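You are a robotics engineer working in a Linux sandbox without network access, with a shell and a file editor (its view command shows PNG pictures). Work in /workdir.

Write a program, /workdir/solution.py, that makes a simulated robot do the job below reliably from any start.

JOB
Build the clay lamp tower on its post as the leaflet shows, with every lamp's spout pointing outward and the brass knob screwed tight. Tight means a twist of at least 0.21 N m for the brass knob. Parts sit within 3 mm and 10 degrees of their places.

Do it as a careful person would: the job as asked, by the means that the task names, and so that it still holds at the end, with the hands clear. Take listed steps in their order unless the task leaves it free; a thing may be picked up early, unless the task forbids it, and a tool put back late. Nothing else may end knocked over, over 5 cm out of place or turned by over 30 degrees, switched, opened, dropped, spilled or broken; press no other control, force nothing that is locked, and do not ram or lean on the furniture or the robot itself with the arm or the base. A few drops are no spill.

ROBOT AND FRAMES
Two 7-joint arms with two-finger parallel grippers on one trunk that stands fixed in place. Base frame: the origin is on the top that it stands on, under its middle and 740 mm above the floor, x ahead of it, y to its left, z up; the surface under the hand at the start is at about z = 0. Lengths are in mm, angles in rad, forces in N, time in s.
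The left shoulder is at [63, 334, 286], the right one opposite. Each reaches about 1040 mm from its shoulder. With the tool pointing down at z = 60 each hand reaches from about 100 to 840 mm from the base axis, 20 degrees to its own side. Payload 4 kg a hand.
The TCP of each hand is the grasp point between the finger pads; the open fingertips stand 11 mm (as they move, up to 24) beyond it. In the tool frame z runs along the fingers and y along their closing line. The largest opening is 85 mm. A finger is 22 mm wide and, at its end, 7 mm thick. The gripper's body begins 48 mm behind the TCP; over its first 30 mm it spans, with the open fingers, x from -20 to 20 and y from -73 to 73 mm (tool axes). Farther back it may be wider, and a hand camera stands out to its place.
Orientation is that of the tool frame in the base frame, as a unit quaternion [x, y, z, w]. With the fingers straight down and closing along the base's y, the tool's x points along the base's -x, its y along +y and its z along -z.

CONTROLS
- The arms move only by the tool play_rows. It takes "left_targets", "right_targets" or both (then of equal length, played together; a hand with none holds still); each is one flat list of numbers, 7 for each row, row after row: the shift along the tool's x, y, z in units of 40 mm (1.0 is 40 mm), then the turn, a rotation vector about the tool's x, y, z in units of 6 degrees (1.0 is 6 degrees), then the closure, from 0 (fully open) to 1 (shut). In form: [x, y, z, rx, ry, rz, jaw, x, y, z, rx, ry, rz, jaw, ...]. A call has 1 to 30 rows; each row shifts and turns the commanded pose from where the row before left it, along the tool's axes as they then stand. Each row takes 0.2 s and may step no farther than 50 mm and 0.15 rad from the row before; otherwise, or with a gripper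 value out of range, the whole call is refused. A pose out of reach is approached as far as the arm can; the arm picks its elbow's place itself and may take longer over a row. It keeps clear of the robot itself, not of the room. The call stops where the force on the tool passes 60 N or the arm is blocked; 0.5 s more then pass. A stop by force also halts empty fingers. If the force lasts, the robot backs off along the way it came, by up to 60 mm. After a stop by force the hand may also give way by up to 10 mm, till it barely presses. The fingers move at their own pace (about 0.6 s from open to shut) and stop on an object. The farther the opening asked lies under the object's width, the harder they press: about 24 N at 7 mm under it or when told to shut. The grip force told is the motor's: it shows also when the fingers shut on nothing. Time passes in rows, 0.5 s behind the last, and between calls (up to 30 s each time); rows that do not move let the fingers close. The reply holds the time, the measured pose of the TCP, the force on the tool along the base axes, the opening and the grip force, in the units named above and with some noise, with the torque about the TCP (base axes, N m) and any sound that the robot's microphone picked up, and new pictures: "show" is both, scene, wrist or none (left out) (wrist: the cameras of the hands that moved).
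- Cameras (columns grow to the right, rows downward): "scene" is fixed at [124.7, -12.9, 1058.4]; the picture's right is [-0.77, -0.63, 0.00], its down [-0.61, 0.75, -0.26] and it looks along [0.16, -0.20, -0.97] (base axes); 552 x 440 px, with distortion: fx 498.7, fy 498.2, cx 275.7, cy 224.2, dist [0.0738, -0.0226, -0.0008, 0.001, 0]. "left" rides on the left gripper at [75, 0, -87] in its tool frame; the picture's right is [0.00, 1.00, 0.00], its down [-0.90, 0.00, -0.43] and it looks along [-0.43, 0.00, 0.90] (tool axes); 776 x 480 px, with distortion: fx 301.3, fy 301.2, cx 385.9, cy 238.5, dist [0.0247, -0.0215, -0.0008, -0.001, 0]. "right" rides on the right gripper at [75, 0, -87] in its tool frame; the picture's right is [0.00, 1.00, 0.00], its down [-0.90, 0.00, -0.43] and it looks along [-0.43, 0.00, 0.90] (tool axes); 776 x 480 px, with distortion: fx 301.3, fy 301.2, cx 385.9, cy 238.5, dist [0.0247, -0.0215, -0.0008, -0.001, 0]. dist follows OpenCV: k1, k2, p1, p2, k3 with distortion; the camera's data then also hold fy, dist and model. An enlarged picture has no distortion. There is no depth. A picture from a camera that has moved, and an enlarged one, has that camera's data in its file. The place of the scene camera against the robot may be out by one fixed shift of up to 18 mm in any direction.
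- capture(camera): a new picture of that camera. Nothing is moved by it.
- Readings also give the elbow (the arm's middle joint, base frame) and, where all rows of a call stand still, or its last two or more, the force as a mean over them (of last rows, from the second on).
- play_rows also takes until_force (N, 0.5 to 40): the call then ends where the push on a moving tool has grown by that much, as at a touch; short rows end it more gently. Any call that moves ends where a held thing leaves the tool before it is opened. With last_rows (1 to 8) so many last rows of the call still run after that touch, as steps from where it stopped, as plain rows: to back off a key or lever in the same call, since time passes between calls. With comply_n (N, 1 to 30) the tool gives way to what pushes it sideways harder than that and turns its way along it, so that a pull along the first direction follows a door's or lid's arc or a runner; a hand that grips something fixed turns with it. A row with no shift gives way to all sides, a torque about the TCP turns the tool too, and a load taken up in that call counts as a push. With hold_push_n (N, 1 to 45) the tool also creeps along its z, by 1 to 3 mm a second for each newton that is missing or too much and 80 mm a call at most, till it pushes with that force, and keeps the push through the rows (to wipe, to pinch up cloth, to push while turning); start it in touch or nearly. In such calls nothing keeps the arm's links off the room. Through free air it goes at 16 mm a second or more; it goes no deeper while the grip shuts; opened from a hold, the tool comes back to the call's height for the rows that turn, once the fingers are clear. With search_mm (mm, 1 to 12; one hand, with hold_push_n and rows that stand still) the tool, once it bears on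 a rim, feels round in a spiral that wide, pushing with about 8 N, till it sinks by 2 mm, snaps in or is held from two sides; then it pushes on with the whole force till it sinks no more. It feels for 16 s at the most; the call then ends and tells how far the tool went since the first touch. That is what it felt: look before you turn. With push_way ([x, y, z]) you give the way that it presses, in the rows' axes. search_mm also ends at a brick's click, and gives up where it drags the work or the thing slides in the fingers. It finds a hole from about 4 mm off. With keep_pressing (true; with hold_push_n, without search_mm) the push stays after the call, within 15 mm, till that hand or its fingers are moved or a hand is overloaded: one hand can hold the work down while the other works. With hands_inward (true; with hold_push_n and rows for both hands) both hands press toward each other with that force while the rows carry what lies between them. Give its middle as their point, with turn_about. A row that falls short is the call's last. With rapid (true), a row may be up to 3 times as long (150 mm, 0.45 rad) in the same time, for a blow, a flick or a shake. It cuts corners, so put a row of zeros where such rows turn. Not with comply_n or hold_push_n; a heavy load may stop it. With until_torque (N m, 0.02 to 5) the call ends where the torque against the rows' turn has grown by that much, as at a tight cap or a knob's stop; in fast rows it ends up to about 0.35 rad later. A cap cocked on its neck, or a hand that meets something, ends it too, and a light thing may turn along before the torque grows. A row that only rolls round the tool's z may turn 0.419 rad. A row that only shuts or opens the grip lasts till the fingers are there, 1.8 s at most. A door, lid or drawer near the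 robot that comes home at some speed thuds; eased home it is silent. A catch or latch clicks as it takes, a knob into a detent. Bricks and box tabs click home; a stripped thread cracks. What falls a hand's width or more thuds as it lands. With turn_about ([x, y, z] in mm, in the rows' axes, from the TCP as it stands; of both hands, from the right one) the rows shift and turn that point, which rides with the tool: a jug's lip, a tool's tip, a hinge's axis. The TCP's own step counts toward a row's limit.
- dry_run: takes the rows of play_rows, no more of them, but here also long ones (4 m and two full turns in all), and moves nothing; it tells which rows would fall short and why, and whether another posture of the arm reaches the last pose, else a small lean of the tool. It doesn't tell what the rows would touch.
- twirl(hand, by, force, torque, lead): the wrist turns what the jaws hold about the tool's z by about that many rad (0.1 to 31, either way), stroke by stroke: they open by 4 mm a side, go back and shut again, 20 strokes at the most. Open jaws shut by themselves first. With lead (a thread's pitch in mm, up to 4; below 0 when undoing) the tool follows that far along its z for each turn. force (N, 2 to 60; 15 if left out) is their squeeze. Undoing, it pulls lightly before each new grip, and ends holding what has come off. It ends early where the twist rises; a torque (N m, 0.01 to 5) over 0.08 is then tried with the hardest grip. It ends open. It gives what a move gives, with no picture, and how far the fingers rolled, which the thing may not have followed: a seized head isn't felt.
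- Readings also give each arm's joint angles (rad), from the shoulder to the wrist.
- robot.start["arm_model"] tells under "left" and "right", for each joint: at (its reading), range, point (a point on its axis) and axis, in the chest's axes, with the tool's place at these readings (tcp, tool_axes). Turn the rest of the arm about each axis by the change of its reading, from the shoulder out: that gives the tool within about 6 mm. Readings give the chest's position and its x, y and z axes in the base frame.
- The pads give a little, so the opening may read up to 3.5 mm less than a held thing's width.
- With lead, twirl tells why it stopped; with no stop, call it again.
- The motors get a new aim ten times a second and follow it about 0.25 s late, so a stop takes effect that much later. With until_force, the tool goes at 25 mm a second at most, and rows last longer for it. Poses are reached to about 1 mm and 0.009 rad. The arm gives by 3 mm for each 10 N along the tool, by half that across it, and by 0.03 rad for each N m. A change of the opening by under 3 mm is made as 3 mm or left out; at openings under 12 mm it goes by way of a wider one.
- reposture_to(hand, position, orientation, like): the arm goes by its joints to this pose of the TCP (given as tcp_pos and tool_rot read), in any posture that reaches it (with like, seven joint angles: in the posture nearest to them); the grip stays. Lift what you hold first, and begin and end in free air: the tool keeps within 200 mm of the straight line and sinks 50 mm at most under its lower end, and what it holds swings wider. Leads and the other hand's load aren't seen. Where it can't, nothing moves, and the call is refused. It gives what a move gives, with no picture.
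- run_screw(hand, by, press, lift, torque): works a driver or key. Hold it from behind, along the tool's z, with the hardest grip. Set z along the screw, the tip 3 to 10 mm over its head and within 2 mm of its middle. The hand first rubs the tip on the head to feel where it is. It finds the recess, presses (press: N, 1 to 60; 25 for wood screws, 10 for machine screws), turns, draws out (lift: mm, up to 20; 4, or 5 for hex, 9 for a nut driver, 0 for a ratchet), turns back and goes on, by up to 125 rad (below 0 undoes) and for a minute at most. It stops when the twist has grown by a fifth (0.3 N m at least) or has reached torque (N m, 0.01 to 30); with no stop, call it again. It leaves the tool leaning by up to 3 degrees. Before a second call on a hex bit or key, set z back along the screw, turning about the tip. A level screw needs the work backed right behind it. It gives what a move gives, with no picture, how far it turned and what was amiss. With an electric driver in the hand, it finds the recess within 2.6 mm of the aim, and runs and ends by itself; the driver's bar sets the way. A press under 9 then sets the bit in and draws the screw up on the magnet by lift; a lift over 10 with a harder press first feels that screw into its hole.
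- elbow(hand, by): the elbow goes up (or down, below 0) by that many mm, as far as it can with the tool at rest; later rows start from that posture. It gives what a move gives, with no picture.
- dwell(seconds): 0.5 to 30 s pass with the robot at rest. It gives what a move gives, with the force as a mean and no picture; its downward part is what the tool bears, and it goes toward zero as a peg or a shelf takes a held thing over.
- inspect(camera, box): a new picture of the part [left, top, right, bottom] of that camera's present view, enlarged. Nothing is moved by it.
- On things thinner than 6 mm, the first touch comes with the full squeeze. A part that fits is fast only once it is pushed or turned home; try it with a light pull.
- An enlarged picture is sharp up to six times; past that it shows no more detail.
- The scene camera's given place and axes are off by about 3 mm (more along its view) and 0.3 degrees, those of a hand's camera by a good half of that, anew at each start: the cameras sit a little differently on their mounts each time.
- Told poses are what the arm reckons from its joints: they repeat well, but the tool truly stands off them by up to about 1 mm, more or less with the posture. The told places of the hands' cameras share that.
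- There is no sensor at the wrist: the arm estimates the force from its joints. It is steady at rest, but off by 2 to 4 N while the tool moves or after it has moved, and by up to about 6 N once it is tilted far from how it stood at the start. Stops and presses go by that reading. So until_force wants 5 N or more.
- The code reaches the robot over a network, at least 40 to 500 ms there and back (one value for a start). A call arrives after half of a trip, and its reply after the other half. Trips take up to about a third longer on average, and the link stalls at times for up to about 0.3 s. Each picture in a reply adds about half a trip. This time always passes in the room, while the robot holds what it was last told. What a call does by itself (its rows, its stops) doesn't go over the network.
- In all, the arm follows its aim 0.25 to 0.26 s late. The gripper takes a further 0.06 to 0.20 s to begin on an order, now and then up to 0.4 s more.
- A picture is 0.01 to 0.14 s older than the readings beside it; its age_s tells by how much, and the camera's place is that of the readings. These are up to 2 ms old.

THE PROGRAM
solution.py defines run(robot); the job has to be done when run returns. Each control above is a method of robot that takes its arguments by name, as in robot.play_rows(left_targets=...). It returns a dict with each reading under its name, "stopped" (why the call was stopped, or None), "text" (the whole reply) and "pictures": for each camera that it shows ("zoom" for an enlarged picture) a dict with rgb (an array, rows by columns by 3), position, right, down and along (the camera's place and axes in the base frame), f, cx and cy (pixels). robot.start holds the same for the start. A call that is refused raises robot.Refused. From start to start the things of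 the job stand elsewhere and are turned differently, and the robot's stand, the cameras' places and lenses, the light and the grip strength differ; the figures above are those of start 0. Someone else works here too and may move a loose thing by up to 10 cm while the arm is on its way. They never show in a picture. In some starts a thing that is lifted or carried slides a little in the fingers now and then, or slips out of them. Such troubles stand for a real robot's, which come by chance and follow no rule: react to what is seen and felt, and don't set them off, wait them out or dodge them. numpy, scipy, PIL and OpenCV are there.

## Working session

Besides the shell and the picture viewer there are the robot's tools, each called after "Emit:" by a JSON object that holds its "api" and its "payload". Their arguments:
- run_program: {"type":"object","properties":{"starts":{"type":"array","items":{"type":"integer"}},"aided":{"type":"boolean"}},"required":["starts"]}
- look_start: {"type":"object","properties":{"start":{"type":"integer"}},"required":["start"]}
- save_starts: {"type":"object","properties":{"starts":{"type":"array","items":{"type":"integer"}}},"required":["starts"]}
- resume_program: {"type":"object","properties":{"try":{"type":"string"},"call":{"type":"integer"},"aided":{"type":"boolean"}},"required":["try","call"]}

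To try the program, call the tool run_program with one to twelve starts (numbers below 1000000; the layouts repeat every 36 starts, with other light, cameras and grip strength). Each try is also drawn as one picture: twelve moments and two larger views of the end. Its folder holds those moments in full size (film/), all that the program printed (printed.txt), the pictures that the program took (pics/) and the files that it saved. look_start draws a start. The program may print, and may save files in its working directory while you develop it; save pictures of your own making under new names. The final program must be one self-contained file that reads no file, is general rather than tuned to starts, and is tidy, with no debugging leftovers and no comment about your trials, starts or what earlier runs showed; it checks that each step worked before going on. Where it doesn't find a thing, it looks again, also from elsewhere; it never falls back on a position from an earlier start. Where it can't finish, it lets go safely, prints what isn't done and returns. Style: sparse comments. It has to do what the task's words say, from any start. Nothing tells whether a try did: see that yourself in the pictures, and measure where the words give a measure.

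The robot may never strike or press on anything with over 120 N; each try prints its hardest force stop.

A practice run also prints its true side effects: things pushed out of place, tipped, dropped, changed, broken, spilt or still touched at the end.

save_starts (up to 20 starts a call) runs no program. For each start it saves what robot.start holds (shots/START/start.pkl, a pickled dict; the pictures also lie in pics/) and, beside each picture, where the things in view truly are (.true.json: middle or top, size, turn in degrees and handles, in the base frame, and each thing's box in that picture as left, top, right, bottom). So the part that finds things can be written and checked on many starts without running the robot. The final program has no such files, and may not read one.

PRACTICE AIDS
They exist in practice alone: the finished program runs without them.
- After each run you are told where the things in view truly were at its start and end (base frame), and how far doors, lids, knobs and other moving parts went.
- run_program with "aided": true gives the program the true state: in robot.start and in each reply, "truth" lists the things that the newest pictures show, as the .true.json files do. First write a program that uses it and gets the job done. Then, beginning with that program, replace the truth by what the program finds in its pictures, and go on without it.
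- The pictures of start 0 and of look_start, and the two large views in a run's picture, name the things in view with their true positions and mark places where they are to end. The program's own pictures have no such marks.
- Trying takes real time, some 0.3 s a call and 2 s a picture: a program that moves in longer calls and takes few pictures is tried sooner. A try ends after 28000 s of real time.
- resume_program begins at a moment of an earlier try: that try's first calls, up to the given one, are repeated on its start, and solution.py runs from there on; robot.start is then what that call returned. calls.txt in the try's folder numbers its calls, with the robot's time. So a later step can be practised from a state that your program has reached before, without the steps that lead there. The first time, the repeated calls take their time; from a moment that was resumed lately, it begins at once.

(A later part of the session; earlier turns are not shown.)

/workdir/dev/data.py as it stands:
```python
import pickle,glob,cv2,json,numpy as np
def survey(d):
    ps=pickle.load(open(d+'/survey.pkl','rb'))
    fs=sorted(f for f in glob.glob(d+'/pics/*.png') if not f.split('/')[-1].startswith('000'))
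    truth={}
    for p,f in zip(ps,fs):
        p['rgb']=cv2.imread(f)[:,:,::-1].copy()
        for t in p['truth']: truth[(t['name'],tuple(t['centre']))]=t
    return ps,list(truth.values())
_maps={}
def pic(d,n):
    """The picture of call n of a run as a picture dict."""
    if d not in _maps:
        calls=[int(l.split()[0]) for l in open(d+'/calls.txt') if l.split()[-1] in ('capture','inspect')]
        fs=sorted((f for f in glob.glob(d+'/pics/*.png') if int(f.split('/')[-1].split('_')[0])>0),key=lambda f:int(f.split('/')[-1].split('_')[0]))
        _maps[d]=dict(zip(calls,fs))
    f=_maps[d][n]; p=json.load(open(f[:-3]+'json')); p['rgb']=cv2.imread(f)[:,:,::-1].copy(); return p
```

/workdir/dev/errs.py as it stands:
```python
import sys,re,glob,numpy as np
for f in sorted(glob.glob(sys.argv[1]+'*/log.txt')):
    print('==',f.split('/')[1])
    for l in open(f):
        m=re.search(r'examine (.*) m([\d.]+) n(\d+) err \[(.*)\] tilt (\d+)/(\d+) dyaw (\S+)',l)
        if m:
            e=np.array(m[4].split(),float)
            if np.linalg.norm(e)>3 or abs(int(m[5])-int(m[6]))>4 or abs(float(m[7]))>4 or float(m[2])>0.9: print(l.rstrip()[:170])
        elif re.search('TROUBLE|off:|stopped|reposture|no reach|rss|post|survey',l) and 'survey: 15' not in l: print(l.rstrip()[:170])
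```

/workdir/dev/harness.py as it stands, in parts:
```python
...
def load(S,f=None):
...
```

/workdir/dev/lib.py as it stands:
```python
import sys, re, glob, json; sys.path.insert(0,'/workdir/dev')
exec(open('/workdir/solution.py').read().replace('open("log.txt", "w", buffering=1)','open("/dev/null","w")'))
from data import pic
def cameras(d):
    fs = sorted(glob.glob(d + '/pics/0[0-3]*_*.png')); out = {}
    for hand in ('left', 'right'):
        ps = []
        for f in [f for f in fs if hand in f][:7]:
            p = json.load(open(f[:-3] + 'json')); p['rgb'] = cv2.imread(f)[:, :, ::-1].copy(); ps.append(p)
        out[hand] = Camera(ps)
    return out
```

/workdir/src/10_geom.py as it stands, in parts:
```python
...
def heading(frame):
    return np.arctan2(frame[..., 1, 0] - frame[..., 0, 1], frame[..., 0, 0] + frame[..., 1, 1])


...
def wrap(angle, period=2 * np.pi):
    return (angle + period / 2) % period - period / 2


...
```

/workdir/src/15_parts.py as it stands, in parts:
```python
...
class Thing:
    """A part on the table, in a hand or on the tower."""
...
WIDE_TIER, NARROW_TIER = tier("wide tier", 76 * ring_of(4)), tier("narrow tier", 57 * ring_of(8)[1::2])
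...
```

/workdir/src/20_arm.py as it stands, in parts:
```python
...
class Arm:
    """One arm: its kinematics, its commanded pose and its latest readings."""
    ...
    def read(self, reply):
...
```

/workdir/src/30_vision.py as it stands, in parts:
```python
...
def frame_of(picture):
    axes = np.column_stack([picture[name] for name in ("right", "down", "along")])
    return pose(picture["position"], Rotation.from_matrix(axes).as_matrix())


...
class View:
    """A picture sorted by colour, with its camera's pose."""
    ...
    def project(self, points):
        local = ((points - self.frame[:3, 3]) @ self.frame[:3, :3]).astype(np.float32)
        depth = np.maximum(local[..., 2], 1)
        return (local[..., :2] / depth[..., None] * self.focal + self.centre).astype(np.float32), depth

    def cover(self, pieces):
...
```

```bash
cd /workdir; python3 dev/errs.py runs/015 | grep -v "rss\|post " ; for s in 35 4 6; do echo "== $s"; grep -B7 -A3 TROUBLE runs/015_start$s/log.txt | cut -c1-190; done; cat runs/015_start5/printed.txt | head
```

```text
== 015_start35
   48    off: yellow lamp [ 345.7 -136.1   24.9] err [-1.  -0.2 -0.1] tilt 0/0 dyaw 7.3
  114    examine short bead m0.33 n64 err [   1.7    0.7 -236. ] tilt 0/2 dyaw 0.0 #83
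  212 TROUBLE the tower is not where it was
  338    stopped: the force on the tool changed by as much as was asked; the c [393.5   7.6 102.4] [-3.1  2.5  1.7] 36.4
== 015_start4
   51    off: brass knob [ 267.5 -622.2    8. ] err [-0.5 -0.2 -3. ] tilt 125/115 dyaw 0.0
  154    stopped: the held thing left the tool; the commanded pose is now the  [439.1  89.7  66.4] [-0.2 -0.5  1.6] 27.5
  154 TROUBLE the right arm did not get where it was sent
  197    off: red lamp [232.9 159.   15.2] err [-5.4  1.8 -7. ] tilt 54/49 dyaw 0.0
  197    off: brass knob [ 267.2 -622.9    6.9] err [-0.8 -0.9 -4.1] tilt 123/115 dyaw 0.0
  256    stopped: the force on the tool changed by as much as was asked; the c [ 421.7 -205.7  203.9] [-2.3 -1.4 -2.9] 36.7
  273    stopped: the force on the tool changed by as much as was asked; the c [ 422.8 -205.   102.2] [-2.7 -1.9  0.6] 36.7
== 015_start5
  180    stopped: the force on the tool changed by as much as was asked; the c [328.6 205.4 109.5] [-2.   0.3  1.5] 36.4
  554    stopped: the force on the tool changed by as much as was asked; the c [327.8 206.4 212.8] [-2.9  0.7 -2. ] 39.6
  576    stopped: the force on the tool changed by as much as was asked; the c [327.3 207.8 142.9] [-2.6  2.1  0.8] 39.6
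  860    no reach right 48 4 4 [ 1.8  0.1  1.   2.   0.1  1.3 -2.7]
  865    no reach left 384 1 1 [-1.3  0.2 -0.3  1.6  0.1  1.4  1. ]
  865    no reach right 48 4 4 [ 1.2  0.1  1.   1.7 -0.1  1.4 -0.2]
  908    no reach left 48 25 24 [ 0.6  0.5 -0.4  1.5  0.2  1.3 -1.1]
  920    no reach left 384 2 1 [-1.   0.2  0.1  1.6 -0.   1.4  1.1]
  920    no reach left 48 3 3 [-1.   0.2  0.1  1.6 -0.   1.4  1.1]
== 015_start6
  116    stopped: the force on the tool changed by as much as was asked; the c [ 371.  -133.6  196.5] [0.7 0.1 1.5] 39.7
  136    stopped: the force on the tool changed by as much as was asked; the c [ 370.8 -133.3  196.4] [0.2 0.1 1.8] 39.1
  157    stopped: the force on the tool changed by as much as was asked; the c [ 371.2 -132.7  195.5] [-0.6  1.7  0.2] 39.1
  307    stopped: the force on the tool changed by as much as was asked; the c [ 372.4 -143.9  105.6] [-0.8 -1.3  0.9] 36.3
  627    stopped: the force on the tool changed by as much as was asked; the c [ 367.7 -139.   190.2] [-2.1  0.8  2.6] 36.9
  697    no reach right 48 48 36 [ 1.4  0.6 -0.2  1.8  1.4  1.4 -2.4]
  943 TROUBLE the brass knob has been moved
== 015_start7
   94    no reach right 24 9 6 [ 1.6  1.1  1.3  1.2 -0.   1.5 -1.6]
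  188    stopped: the force on the tool changed by as much as was asked; the c [ 438.2 -183.1  104.8] [-1.8 -1.   1.4] 36.7
  205    examine red lamp m0.28 n53 err [0.1 3.7 0.4] tilt 50/49 dyaw 0.0 #150
  494    stopped: the force on the tool changed by as much as was asked; the c [ 440.4 -195.8  139.5] [-1.1 -1.7  0.7] 40.0
== 015_start9
  110    stopped: the force on the tool changed by as much as was asked; the c [ 440.4 -189.2   65.2] [-1.2 -0.4  3.5] 39.6
  417    no reach left 384 2 2 [-0.   0.   0.6  1.8 -0.   1.3  0.7]
  417    no reach left 48 1 0 [-0.   0.   0.6  1.8 -0.   1.3  0.7]
  499    stopped: the force on the tool changed by as much as was asked; the c [ 445.  -206.   204.1] [-3.1  3.4  0.4] 39.6
  517    stopped: the force on the tool changed by as much as was asked; the c [ 444.9 -206.7  203.1] [-2.7  2.  -0.6] 39.6
  539    stopped: the force on the tool changed by as much as was asked; the c [ 444.4 -206.4  133.4] [-3.6  2.6  0.7] 39.6
  590    stopped: the force on the tool changed by as much as was asked; the c [ 444.  -196.8  185.9] [-2.2  0.7  2.1] 36.4
== 35
  185 plan wide tier left cost 2.5 direct tilt 0 lean 48 az 60 z 34 | world slant 48 toward 105
  194    confirm d[-0.   0.3 -0. ] r[-0.1  0.   0.1] wide tier m0.32 n54 err [ 0.8 -0.4 -0. ] tilt 0/0 dyaw -0.2 #139
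  198    confirm d[0.  0.2 0.1] r[-0.1  0.   0.1] wide tier m0.38 n57 err [ 0.6 -0.3 -0. ] tilt 0/0 dyaw -0.1 #142
  201    gripped 36.4 34.4 [0.4 0.8 0.7] [-2.3  0.6  3.8]
  210    look foot [50. 50. 50.]
  212    look foot [ -50. -100.    0.]
  212    tower d[ 1.3 -1.6 -0.1] r-4.1 foot m1.68 n26 err [ 1.3 -1.6  0.1] tilt 0/0 dyaw 0.0 #154
  212 TROUBLE the tower is not where it was
  214    follow 0.63 n873 d[0.1 0.2 0. ] r[-0.   0.1 -0.1] err [ 0.4 -1.1 -0.3] tilt 0/0 dyaw -0.1 #156
  218    set down at [420. 284.  12.] tilt 0
  218    follow 0.73 n873 d[-0.3 -0.2 -0.7] r[ 0.1  0.2 -0.1] err [ 0.6 -0.2 -1. ] tilt 0/0 dyaw -0.1 #159
== 4
  138    look wide tier [150.  50.   0.]
  138    examine wide tier m0.29 n225 err [ 0.4 -0.5 -0. ] tilt 0/0 dyaw 0.1 #104
  138 plan wide tier right cost 2.3 direct tilt 0 lean 56 az 90 z 34 | world slant 56 toward 136
  146    confirm d[0.2 0.3 0.3] r[ 0.  0. -0.] wide tier m0.47 n50 err [ 0.4 -0.  -0. ] tilt 0/0 dyaw 0.1 #109
  150    confirm d[0.2 0.4 0.4] r[ 0. -0. -0.] wide tier m0.24 n68 err [ 0.3  0.1 -0. ] tilt 0/0 dyaw 0.1 #112
  152    gripped 36.7 31.2 [-0.3 -0.7 -0.1] [-1.1  0.3  1.4]
  154    stopped: the held thing left the tool; the commanded pose is now the  [439.1  89.7  66.4] [-0.2 -0.5  1.6] 27.5
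  154 TROUBLE the right arm did not get where it was sent
  197    whole tower [-0.1  1.7 -0. ] 0.38067416733523146
  197 survey: 15 things; offsets [0.3 1.6 3.7] [-0.3 -0.6  3.1] real 224
  197    off: red lamp [232.9 159.   15.2] err [-5.4  1.8 -7. ] tilt 54/49 dyaw 0.0
== 6
  920 DONE yellow lamp real 963 rss 492
  926    look brass knob [0. 0. 0.]
  929    look brass knob [150.   0.   0.]
  929    examine brass knob m0.29 n66 err [ 1.1 -0.6  0.1] tilt 90/90 dyaw 0.0 #715
  929 plan brass knob right cost 2.4 SHIFT w30 tilt 90 lean 56 az 0 z 23 | world slant 34 toward -133
  939    confirm d[-0.9  0.3  0.6] r[0.1 0.  0.1] brass knob m0.51 n45 err [1.6 0.4 0.1] tilt 90/90 dyaw 0.0 #721
  943    confirm d[-1.1  0.2  0.7] r[-0. -0. -0.] brass knob m1.56 n30 err [1.9 0.5 0.1] tilt 90/90 dyaw 0.0 #724
  943 TROUBLE the brass knob has been moved
  991    whole tower [ 0.6  1.3 -0.7] 0.954825522443117
  991    still there? red lamp m1.04 n66 d[ 0.3  1.3 -1.4] r[ 0.1 -0.6 -1.4]
  991    still there? red lamp m0.58 n94 d[-0.3  1.5 -1. ] r[ 0.7 -0.3  0.1]
```

View /workdir/runs/015_start5/film.png

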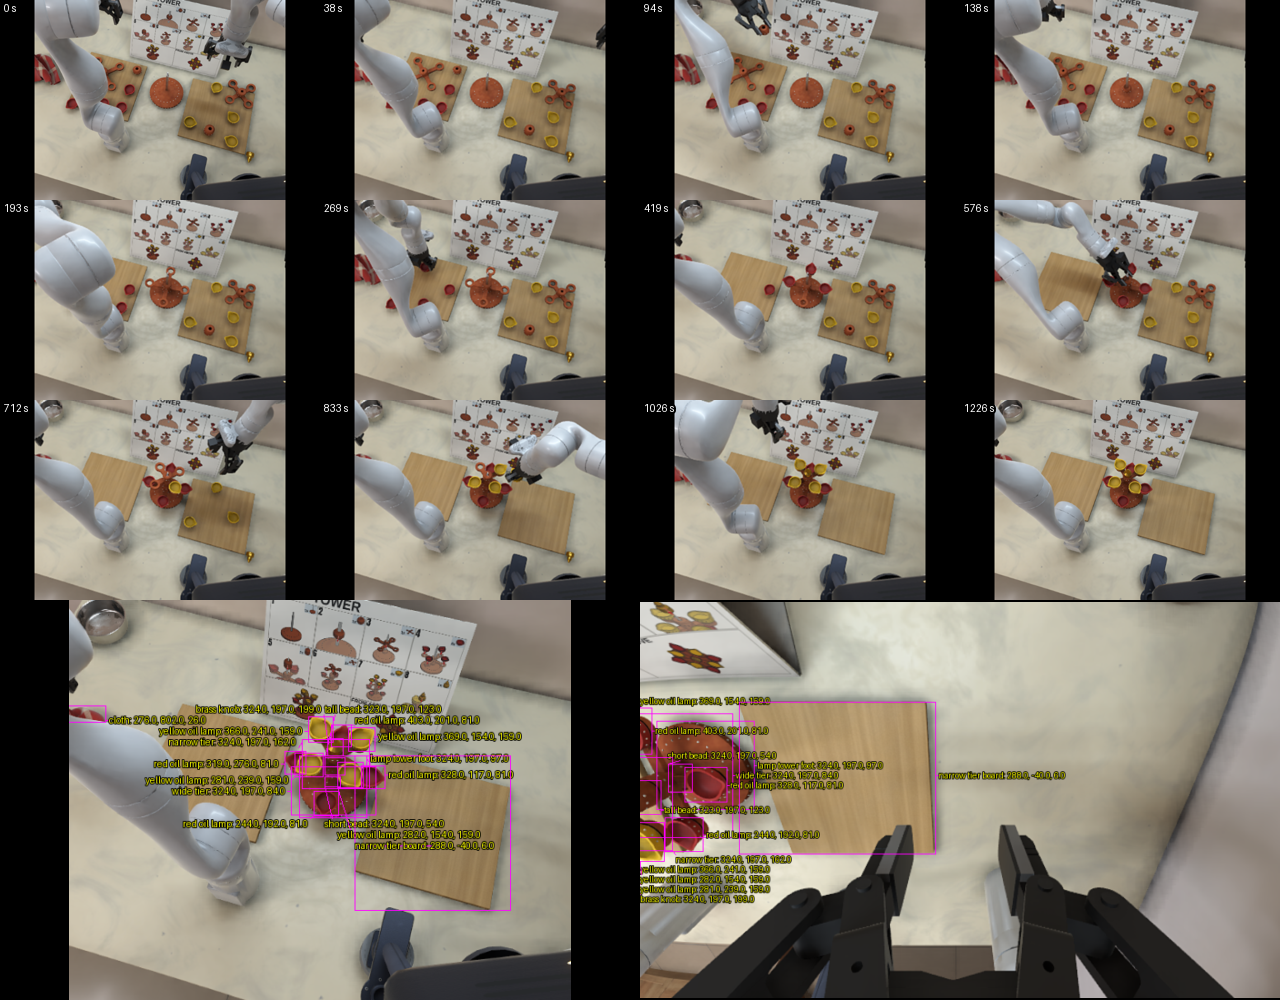

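```bash
cd /workdir; sed -n '/plan short bead/,/DONE short/p' runs/015_start6/log.txt | cut -c1-170; echo; sed -n '/plan tall bead.*direct/,/DONE tall/p' runs/015_start9/log.txt | cut -c1-170 | tail -32; echo; sed -n '/plan short bead/,/DONE short/p' runs/015_start35/log.txt | cut -c1-170 | head -16
```

```text
   74 plan short bead left cost 2.3 direct tilt 0 lean 56 az -120 z 25 | world slant 56 toward -120
   86    confirm d[0.2 0.4 0.3] r[ 0. -0. -0.] short bead m0.16 n25 err [-0.5  0.6 -0. ] tilt 0/0 dyaw 0.0 #59
   90    confirm d[0.3 0.1 0.4] r[ 0.  0. -0.] short bead m0.13 n14 err [-0.3  0.3  0. ] tilt 0/0 dyaw 0.0 #62
   92    gripped 39.7 32.0 [0.  0.6 0.6] [ 0.3 -0.4  4. ]
  102    look foot [-100.  200.    0.]
  105    look foot [100. 200.   0.]
  105    tower d[-0.2 -1.9  0.3] r1.0 foot m0.58 n46 err [ 0.6 -1.4 -1.8] tilt 0/0 dyaw 0.0 #74
  108    follow 0.80 n900 d[ 0.1 -0.4  0.1] r[-0.   0.  -0.1] err [ 0.3  0.  -0. ] tilt 0/0 dyaw 0.0 #77
  112    over the mouth [ -0.6  -0.  159.4] [ 0.1 -0.2 -0. ] [0.3 0.  2.3]
  116    stopped: the force on the tool changed by as much as was asked; the c [ 371.  -133.6  196.5] [0.7 0.1 1.5] 39.7
  116    lowered [  0.   -0.5 131.1] [-0.2  0.1  0.1] [0.7 0.1 1.5] 39.7
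  122    look foot [-100.  200.    0.]
  125    look foot [100. 200.   0.]
  125    tower d[ 0.2 -0.1  0.3] r4.9 foot m0.52 n45 err [ 0.8 -1.5 -1.8] tilt 0/0 dyaw 0.0 #92
  128    follow 0.81 n900 d[-0.  -0.2 -0.2] r[ 0.1 -0.3  0. ] err [ 0.8  0.3 -0.1] tilt 0/0 dyaw 0.0 #95
  133    over the mouth [ -0.5  -0.4 158.7] [ 0.1  0.3 -0.3] [-0.6  0.4  3.5]
  136    stopped: the force on the tool changed by as much as was asked; the c [ 370.8 -133.3  196.4] [0.2 0.1 1.8] 39.1
  136    lowered [ -0.3  -0.3 130.8] [-0.2 -0.1  0.3] [0.2 0.1 1.8] 39.1
  142    look foot [-100.  200.    0.]
  145    look foot [100. 200.   0.]
  145    tower d[-0.   0.1  0.3] r-2.9 foot m0.55 n43 err [ 0.8 -1.4 -1.8] tilt 0/0 dyaw 0.0 #110
  148    follow 0.85 n900 d[0.5 0.3 0.4] r[-0.2 -0.2  0.3] err [ 0.6 -0.2 -0.1] tilt 0/0 dyaw 0.0 #113
  153    over the mouth [  0.    0.5 159.3] [-0.1  0.  -0.1] [0.2 0.3 3.9]
  157    stopped: the force on the tool changed by as much as was asked; the c [ 371.2 -132.7  195.5] [-0.6  1.7  0.2] 39.1
  157    lowered [  0.    0.8 130.4] [ 0.5 -0.  -0. ] [-0.6  1.7  0.2] 39.1
  158    follow 0.84 n900 d[-0.7 -0.1 -0.2] r[-0.  -0.1  0.1] err [0.  0.5 0.5] tilt 0/0 dyaw 0.0 #120
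  162    set down at [392.1  34.   12.1] tilt 1
  162    follow 0.76 n900 d[ 0.5  0.1 -2.7] r[0.2 2.9 1.4] err [ 0.2  0.5 -0.2] tilt 3/3 dyaw 0.0 #123
  168    over the mouth [ 0.   0.2 13.7] [-0.1  0.1 -0.1] [ 0.1 -0.6  3.3]
  171    lowered [-0.4 -0.7 -0. ] [ 0.1 -0.2 -0.1] [ 0.  -0.7  7.5] 39.1
  183    look short bead [0. 0. 0.]
  186    look short bead [  0. 150.   0.]
  186    bore 2.00 tilt 0 [392.5  34.3  26. ]
  186    bore 2.00 tilt 0 [392.5  34.3  26. ]
  186    bore 2.00 tilt 0 [392.5  34.3  26. ]
  186    examine short bead m0.20 n64 err [ 0.5  0.3 -0. ] tilt 0/0 dyaw 0.0 #141
  186 plan short bead right cost 2.8 direct tilt 0 lean 56 az 120 z 27 | world slant 56 toward 120
  205    confirm d[-0.3  0.1 -0.4] r[ 0. -0. -0.] short bead m0.18 n29 err [ 0.8 -0.1 -0. ] tilt 0/0 dyaw 0.0 #149
  209    confirm d[-0.5 -0.2 -0.7] r[ 0. -0. -0.] short bead m0.32 n16 err [ 0.7 -0.5 -0. ] tilt 0/0 dyaw 0.0 #152
  211    gripped 40.0 31.9 [-0.8  0.1  0.9] [1.5 1.1 0.3]
  220    look foot [ -50. -200.    0.]
  223    look foot [ 100. -200.    0.]
  223    tower d[1.  2.1 0.1] r0.5 foot m0.22 n45 err [ 1.8  0.7 -2. ] tilt 0/0 dyaw 0.0 #164
  226    follow 0.83 n900 d[-0.7  1.5 -0. ] r[-0.6 -0.5 -0.1] err [ 1.3 -0.4 -0.2] tilt 1/0 dyaw 0.0 #167
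  231    over the mouth [ -0.2   0.2 159. ] [-0.  -0.2  0.1] [1.4 1.4 1.2]
  241    lowered [0.1 0.8 0.2] [ 0.   0.2 -0.2] [-2.6 -1.   7.8] 40.0
  247 DONE short bead real 305 rss 294

  461 plan tall bead right cost 2.1 direct tilt 0 lean 48 az 120 z 34 | world slant 48 toward 120
  472    confirm d[ 0.3 -0.6  0.4] r[-0.  0.  0.] tall bead m0.12 n29 err [-0.4 -0.2 -0. ] tilt 0/0 dyaw 0.0 #393
  476    confirm d[ 0.4 -0.6  0.5] r[ 0.  0. -0.] tall bead m0.15 n26 err [-0.4 -0.1 -0. ] tilt 0/0 dyaw 0.0 #396
  478    gripped 39.6 43.2 [ 0.1 -0.1 -0. ] [-3.9  2.8  1.2]
  487    look wide tier [ 150. -100.    0.]
  489    look wide tier [-150. -100.    0.]
  489    tower d[ 0.4  1.2 -0.4] r0.3 wide tier m0.65 n195 err [ 0.4  0.4 -0.4] tilt 0/0 dyaw 0.0 #408
  492    follow 0.85 n900 d[ 0.6 -0.6  0.2] r[ 0.5 -0.1  0.1] err [-0.9 -0.3 -0.1] tilt 1/0 dyaw 0.0 #411
  496    over the mouth [-0.1 -0.6 99.2] [-0.   0.1  0.4] [-3.7  3.  -1.4]
  499    stopped: the force on the tool changed by as much as was asked; the c [ 445.  -206.   204.1] [-3.1  3.4  0.4] 39.6
  499    lowered [-0.1  0.3 70.8] [-0.1  0.  -0.1] [-3.1  3.4  0.4] 39.6
  504    look wide tier [-150. -100.    0.]
  507    look wide tier [ 150. -100.    0.]
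  507    tower d[-0.  -0.  -0.4] r0.1 wide tier m0.62 n178 err [ 0.4  0.4 -0.4] tilt 0/0 dyaw 0.1 #426
  509    follow 0.85 n900 d[ 0.   0.  -0.1] r[-0.  -0.1 -0.9] err [-0.4  0.3  0.1] tilt 0/0 dyaw 0.0 #429
  513    over the mouth [ 0.2 -0.1 98.8] [-0.3 -0.1 -0. ] [-2.5  2.   0.3]
  517    stopped: the force on the tool changed by as much as was asked; the c [ 444.9 -206.7  203.1] [-2.7  2.  -0.6] 39.6
  517    lowered [-0.3 -0.3 69.8] [0.3 0.2 0. ] [-2.7  2.  -0.6] 39.6
  522    look wide tier [-150. -100.    0.]
  524    look wide tier [ 150. -100.    0.]
  524    tower d[-0.1 -0.1 -0.4] r-0.0 wide tier m0.61 n188 err [ 0.3  0.3 -0.4] tilt 0/0 dyaw 0.1 #444
  527    follow 0.85 n900 d[-0.1 -0.2 -0. ] r[-0.  -0.3  1.3] err [-0.5  0.4  0.1] tilt 0/0 dyaw 0.0 #447
  531    over the mouth [ 0.1 -0.6 98.9] [ 0.2 -0.2 -0.1] [-2.7  1.8 -2. ]
  539    stopped: the force on the tool changed by as much as was asked; the c [ 444.4 -206.4  133.4] [-3.6  2.6  0.7] 39.6
  539    lowered [-0.7  0.2  0.1] [ 0.  -0.2 -0.1] [-3.6  2.6  0.7] 39.6
  543 DONE tall bead real 617 rss 492

   66 plan short bead left cost 1.2 SHIFT w40 tilt 52 lean -35 az 180 z 25 | world slant 17 toward -3
   73    confirm d[0.1 0.4 0. ] r[ 0. -0. -0.] short bead m0.14 n26 err [ 0.1 -1.2 -0.6] tilt 52/53 dyaw 0.0 #54
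   77    confirm d[0.1 0.1 0. ] r[ 0. -0. -0.] short bead m0.16 n10 err [ 0.  -1.  -0.5] tilt 52/53 dyaw 0.0 #57
   79    gripped 39.2 34.1 [-0.1 -0.8  0.6] [-2.5  0.4  2. ]
   83    follow 0.87 n900 d[ 0.3  0.1 -0.4] r[ 0.2 -0.2 -0.7] err [ 0.6 -0.8 -0.1] tilt 52/53 dyaw 0.0 #61
   89    set down at [598.1 276.    0.1] tilt 1
   89    follow 0.81 n900 d[ 0.4 -0.6  0.3] r[-0.1  0.1 -0.2] err [ 0.4 -0.7  0.1] tilt 1/2 dyaw 0.0 #64
   95    over the mouth [ 1.1 -0.2 14.4] [-0.2  0.1 -0. ] [ 0.1 -1.1 -2.5]
   98    lowered [-0.  -0.1  0.3] [ 0.1 -0.2  0. ] [-2.3  0.5 -0.1] 39.2
  112    look short bead [0. 0. 0.]
  114    look short bead [  0. 150.   0.]
  114    bore 2.00 tilt 0 [598.7 276.8  14. ]
  114    bore 2.00 tilt 0 [598.7 276.7  14. ]
  114    bore 2.00 tilt 0 [598.7 276.7  14. ]
  114    examine short bead m0.33 n64 err [   1.7    0.7 -236. ] tilt 0/2 dyaw 0.0 #83
  114 plan short bead left cost 2.5 direct tilt 0 lean 56 az -75 z 25 | world slant 56 toward -75
```

```bash
cd /workdir; cat dev/ov.py; ls runs/015_start6/o_072* runs/015_start35/o_0154*; python3 - <<'EOF'
import cv2,numpy as np,glob
fs=sorted(glob.glob('/workdir/runs/015_start6/o_072[14]*'))+glob.glob('/workdir/runs/015_start35/o_0154*')
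cv2.imwrite('/workdir/my/a.png',np.hstack([cv2.imread(f) for f in fs]))
EOF
```

```text
import sys, cv2, numpy as np, glob, os
# ov.py run pattern... : contact sheet of overlays
d = sys.argv[1]; fs = []
for p in sys.argv[2:]: fs += sorted(glob.glob(f"{d}/o_*{p}*.jpg"))
tiles = []
for f in fs:
    im = cv2.imread(f)
    if 'map' in f: im = cv2.resize(im, (600, 300))
    for i in range(im.shape[1] // 300):
        t = im[:, 300 * i:300 * i + 300].copy(); cv2.putText(t, os.path.basename(f)[2:-4], (3, 12), 0, 0.42, (255, 255, 255), 1); tiles.append(t)
cols = min(5, len(tiles))
while len(tiles) % cols: tiles.append(np.zeros((300, 300, 3), 'u1'))
cv2.imwrite("my/a.png", np.vstack([np.hstack(tiles[i:i + cols]) for i in range(0, len(tiles), cols)]))
runs/015_start35/o_0154_tower_foot.jpg
runs/015_start6/o_0721_confirm_brassknob.jpg
runs/015_start6/o_0724_confirm_brassknob.jpg
```

View /workdir/my/a.png

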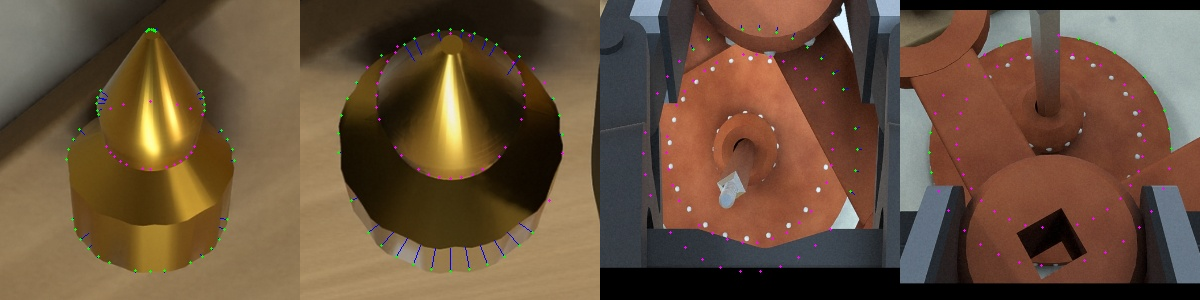

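```bash
cd /workdir; for s in 35 9 5 7; do echo == $s; grep -E "post |verify.*tier|twirl|tight|searched" runs/015_start$s/log.txt | cut -c1-175;  grep "tower.*narrow" runs/015_start$s/log.txt | tail -1 | cut -c1-150; done; ls runs/015_start35/pics | sed -n '/^15[0-5]/p'
```

```text
== 35
  177    post 0.0 clear 2.26 [-0.3 -0.3] ('err', array([-0.2, -0.3]), np.float64(0.0))
  284    post 0.0 clear 2.16 [-0.3 -0.3] ('err', array([-0.3, -0.5]), np.float64(0.0))
  345    verify d[ 0.9  0.1 -0.6] r[-0.3  0.2  0.6] wide tier m0.27 n79 err [ 0.3 -2.4 -0.6] tilt 0/0 dyaw -0.4 #252
  618    post 0.0 clear 2.03 [-0.6  0.8] ('err', array([-0.2, -1. ]), np.float64(0.0))
  675    verify d[-0.2  0.2 -0.3] r[ 0.2 -0.2 -0. ] narrow tier m0.27 n76 err [-1.5  0.1 -0.3] tilt 0/0 dyaw -0.0 #521
 1069    twirl None [  0.2   1.  205.4] 44.4 [-1.5  1.2 -0.3] 16.406
 1129    twirl None [  0.8   0.5 202.9] 44.0 [-0.4  1.4  0.9] 12.566
 1192    twirl the twist at the wrist rose to the torque asked for [  0.8   0.6 201.2] 44.4 [0.  1.5 0.2] 8.378
 1200    tight [403.4  12.8 177.6] brass knob m0.62 n72 err [-1.6  0.8 -0.4] tilt 0/0 dyaw 0.0 #801
  997    tower d[ 0.3  0.2 -0.5] r-0.1 narrow tier m0.58 n175 err [-0.7  0.7 -0.5] tilt 0/0 dyaw 0.3 #784
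== 9
  124    post 84.0 clear 2.10 [-0.5 -0.3] ('err', array([-1.4, -0.1]), np.float64(-1.0))
  179    verify d[ 0.1  0.6 -0.5] r[-0.2  0.2 -0.1] wide tier m0.35 n63 err [-1.1  0.8 -0.5] tilt 0/0 dyaw -0.1 #137
  551    post 84.0 clear 1.95 [-1.1 -0. ] ('err', array([-0.8, -0.4]), np.float64(-1.0))
  596    verify d[-0.8 -0.2 -0.3] r[ 0.2 -0.4 -0.1] narrow tier m0.23 n79 err [-0.8 -0.8 -0.3] tilt 0/0 dyaw -0.1 #510
  912    twirl None [  0.7  -0.4 207.5] 44.3 [-2.4 -1.   0.7] 16.581
  972    twirl None [  0.5   0.  205.3] 43.9 [-0.3 -0.5  2. ] 12.566
 1026    twirl the twist at the wrist rose to the torque asked for [  0.7   0.3 204.9] 43.9 [-1.6 -0.4 -0.4] 8.308
 1032    tight [ 442.7 -195.2  178.1] brass knob m0.73 n73 err [-1.3  0.8  0.1] tilt 0/0 dyaw 0.0 #755
  838    tower d[ 0.3 -0.  -0.4] r-0.2 narrow tier m0.64 n174 err [-0.5 -0.3 -0.4] tilt 0/0 dyaw -0.1 #738
== 5
  127    post 3.0000000000000004 clear 1.93 [-0.1 -0. ] ('err', array([-0.8,  0.2]), np.float64(0.0))
  187    verify d[-0.7 -0.2 -0.3] r[ 0.2 -0.8  0.5] wide tier m0.20 n55 err [-1.6 -1.6 -0.3] tilt 1/0 dyaw 0.5 #139
  591    post 3.0000000000000004 clear 1.69 [0. 0.] ('err', array([-1.2, -0.1]), np.float64(0.0))
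  650    verify d[ 0.1  0.6 -0.3] r[ 0.3 -0.1 -0.1] narrow tier m0.23 n82 err [-2.   0.4 -0.3] tilt 0/0 dyaw -0.1 #502
 1097    twirl None [  0.8  -0.2 206.2] 44.4 [ 0.5  0.7 -2.2] 16.406
 1169    twirl None [  1.    0.  204.1] 44.0 [-0.1  0.8 -1.6] 15.708
 1209    twirl the twist at the wrist rose to the torque asked for [  1.5   0.  204. ] 43.5 [-0.4  1.1 -1.5] 5.603
 1217    tight [324.2 197.6 177.6] brass knob m0.57 n67 err [ 0.2  0.6 -0.4] tilt 0/0 dyaw 0.0 #820
 1026    tower d[-0.5 -0.4 -0.6] r-0.2 narrow tier m0.86 n176 err [-1.2  0.2 -0.6] tilt 0/0 dyaw 0.1 #803
== 7
  138    post 9.999999999999998 clear 1.89 [-0.5  0.4] ('err', array([-0.4,  0.8]), np.float64(0.0))
  195    verify d[ 0.6  0.1 -0.4] r[ 0.2 -0.2 -0. ] wide tier m0.11 n70 err [ 0.5  0.2 -0.4] tilt 0/0 dyaw -0.0 #140
  509    post 9.999999999999998 clear 1.62 [-0.7 -0.6] ('err', array([-0.2,  0.5]), np.float64(0.0))
  561    verify d[-0.3 -0.  -0. ] r[ 0.  -0.3 -0.5] narrow tier m0.16 n91 err [-0.3 -0.  -0. ] tilt 0/0 dyaw -0.5 #447
  938    twirl None [  0.1  -0.4 206.4] 43.9 [-0.2 -0.8 -0.8] 16.581
  999    twirl None [  0.4  -0.8 204.1] 43.9 [-0.1  1.  -0.6] 12.566
 1052    twirl the twist at the wrist rose to the torque asked for [  0.4  -1.1 201.9] 43.6 [1.3 0.8 0.7] 8.744
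 1060    tight [ 441.5 -184.3  178.4] brass knob m0.89 n68 err [0.5 1.7 0.4] tilt 0/0 dyaw 0.0 #723
  865    tower d[-0.   0.3 -0.3] r-0.0 narrow tier m0.64 n178 err [ 0.4  0.9 -0.3] tilt 0/0 dyaw -0.2 #706
150_zoom.json
150_zoom.png
154_left.json
154_left.png
```

```bash
cd /workdir; cat > /tmp/t.py <<'EOF'
exec(open('/workdir/dev/lib.py').read())
for s in (35,9,5,7,4,6):
    out=[]
    for f in sorted(glob.glob(f'runs/015_start{s}/state_*.pkl')):
        st=pickle.load(open(f,'rb'))
        t=[P for n,P,pl in st['things'] if n=='narrow tier' and pl]
        if t: out.append(round(float(np.degrees(wrap(heading(t[0]),np.pi/2))),1))
    print(s,out)
EOF
python3 /tmp/t.py; grep -n "twirl\|tight" runs/015_start35/calls.txt | cut -c1-200; cat runs/015_start35/printed.txt; grep -i "knob\|turn" runs/015_start35/*.txt | grep -v "log.txt" | head
```

```text
35 [-0.0, -0.0, 0.1, 0.1, 0.4, -0.3]
9 [-6.1, -6.1, -6.9, -7.0, -7.0]
5 [2.9, 3.0, 2.1, 2.1, 1.2, 1.2, 1.2]
7 [9.5, 9.6, 9.4, 7.7, 7.7, 7.7]
4 [-4.1, -4.0, -4.1, -4.2, -4.1, -4.1, -4.1, -4.1]
6 [-6.8, -6.8, -6.6, -6.5, -6.5, -6.3, -6.5, -6.5]
789:789 1069.0 s twirl
790:790 1128.6 s twirl
791:791 1191.5 s twirl
Trouble: the tower is not where it was
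```

```bash
cd /workdir; ls runs/015_start35/pics | head -5; ls runs/015_start35/pics | wc -l;  sed -n 146,156p runs/015_start35/calls.txt; cat runs/015_start35/pics/150_zoom.json | head -c 600; cat dev/data.py | head -20
```

```text
000_left.json
000_left.png
000_right.json
000_right.png
000_scene.json
388
146 204.9 s dry_run
147 207.5 s play_rows
148 207.7 s capture
149 208.2 s dry_run
150 209.8 s play_rows
151 210.0 s inspect
152 210.4 s dry_run
153 212.4 s play_rows
154 212.6 s inspect
155 214.0 s dwell
156 214.3 s inspect
{"position": [405.8, 13.5, 341.3], "right": [-0.8685, -0.4957, -0.0036], "down": [-0.4913, 0.8599, 0.1392], "along": [-0.0659, 0.1226, -0.9902], "f": 1207.6, "cx": 367.3, "cy": 418.2, "age_s": 0.017}import pickle,glob,cv2,json,numpy as np
def survey(d):
    ps=pickle.load(open(d+'/survey.pkl','rb'))
    fs=sorted(f for f in glob.glob(d+'/pics/*.png') if not f.split('/')[-1].startswith('000'))
    truth={}
    for p,f in zip(ps,fs):
        p['rgb']=cv2.imread(f)[:,:,::-1].copy()
        for t in p['truth']: truth[(t['name'],tuple(t['centre']))]=t
    return ps,list(truth.values())
_maps={}
def pic(d,n):
    """The picture of call n of a run as a picture dict."""
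    if d not in _maps:
        calls=[int(l.split()[0]) for l in open(d+'/calls.txt') if l.split()[-1] in ('capture','inspect')]
        fs=sorted((f for f in glob.glob(d+'/pics/*.png') if int(f.split('/')[-1].split('_')[0])>0),key=lambda f:int(f.split('/')[-1].split('_')[0]))
        _maps[d]=dict(zip(calls,fs))
    f=_maps[d][n]; p=json.load(open(f[:-3]+'json')); p['rgb']=cv2.imread(f)[:,:,::-1].copy(); return p
```

```bash
cd /workdir; cat > /tmp/t.py <<'EOF'
exec(open('/workdir/dev/lib.py').read())
d='runs/015_start35'; cams=cameras(d); cam=cams['left']
tr=[]
with open(d+'/track.pkl','rb') as f:
    while True:
        try: tr.append(pickle.load(f))
        except EOFError: break
im=[t for t in tr if t['n']==142][0]; cam.offset=im['offset']; cam.white=im['white']
st=pickle.load(open('/workdir/shots/35/start.pkl','rb'))
class R: start=st
arm=Arm(R,'left'); grip=np.linalg.inv(im['at'])@im['pose']
out=[]
for n in (151,154):
    p=pic(d,n); v=View(cam,p); at=frame_of(p)@np.linalg.inv(arm.mount); th=Thing(WIDE_TIER,at@grip)
    print([round(float(v.project(x)[1].min())) for x in th.pieces])
    o=v.rgb[:,:,::-1].copy(); o[v.cover(th.pieces)]*=[1,1.8,0.7]; o[v.hidden]+=[90,0,0]; out.append(np.clip(o,0,255).astype('u1'))
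cv2.imwrite('my/a.png',np.hstack(out))
EOF
python3 /tmp/t.py
```

```text
[108, 141, 153, 113, 102, 118, 106]
[108, 141, 153, 113, 102, 118, 106]
```

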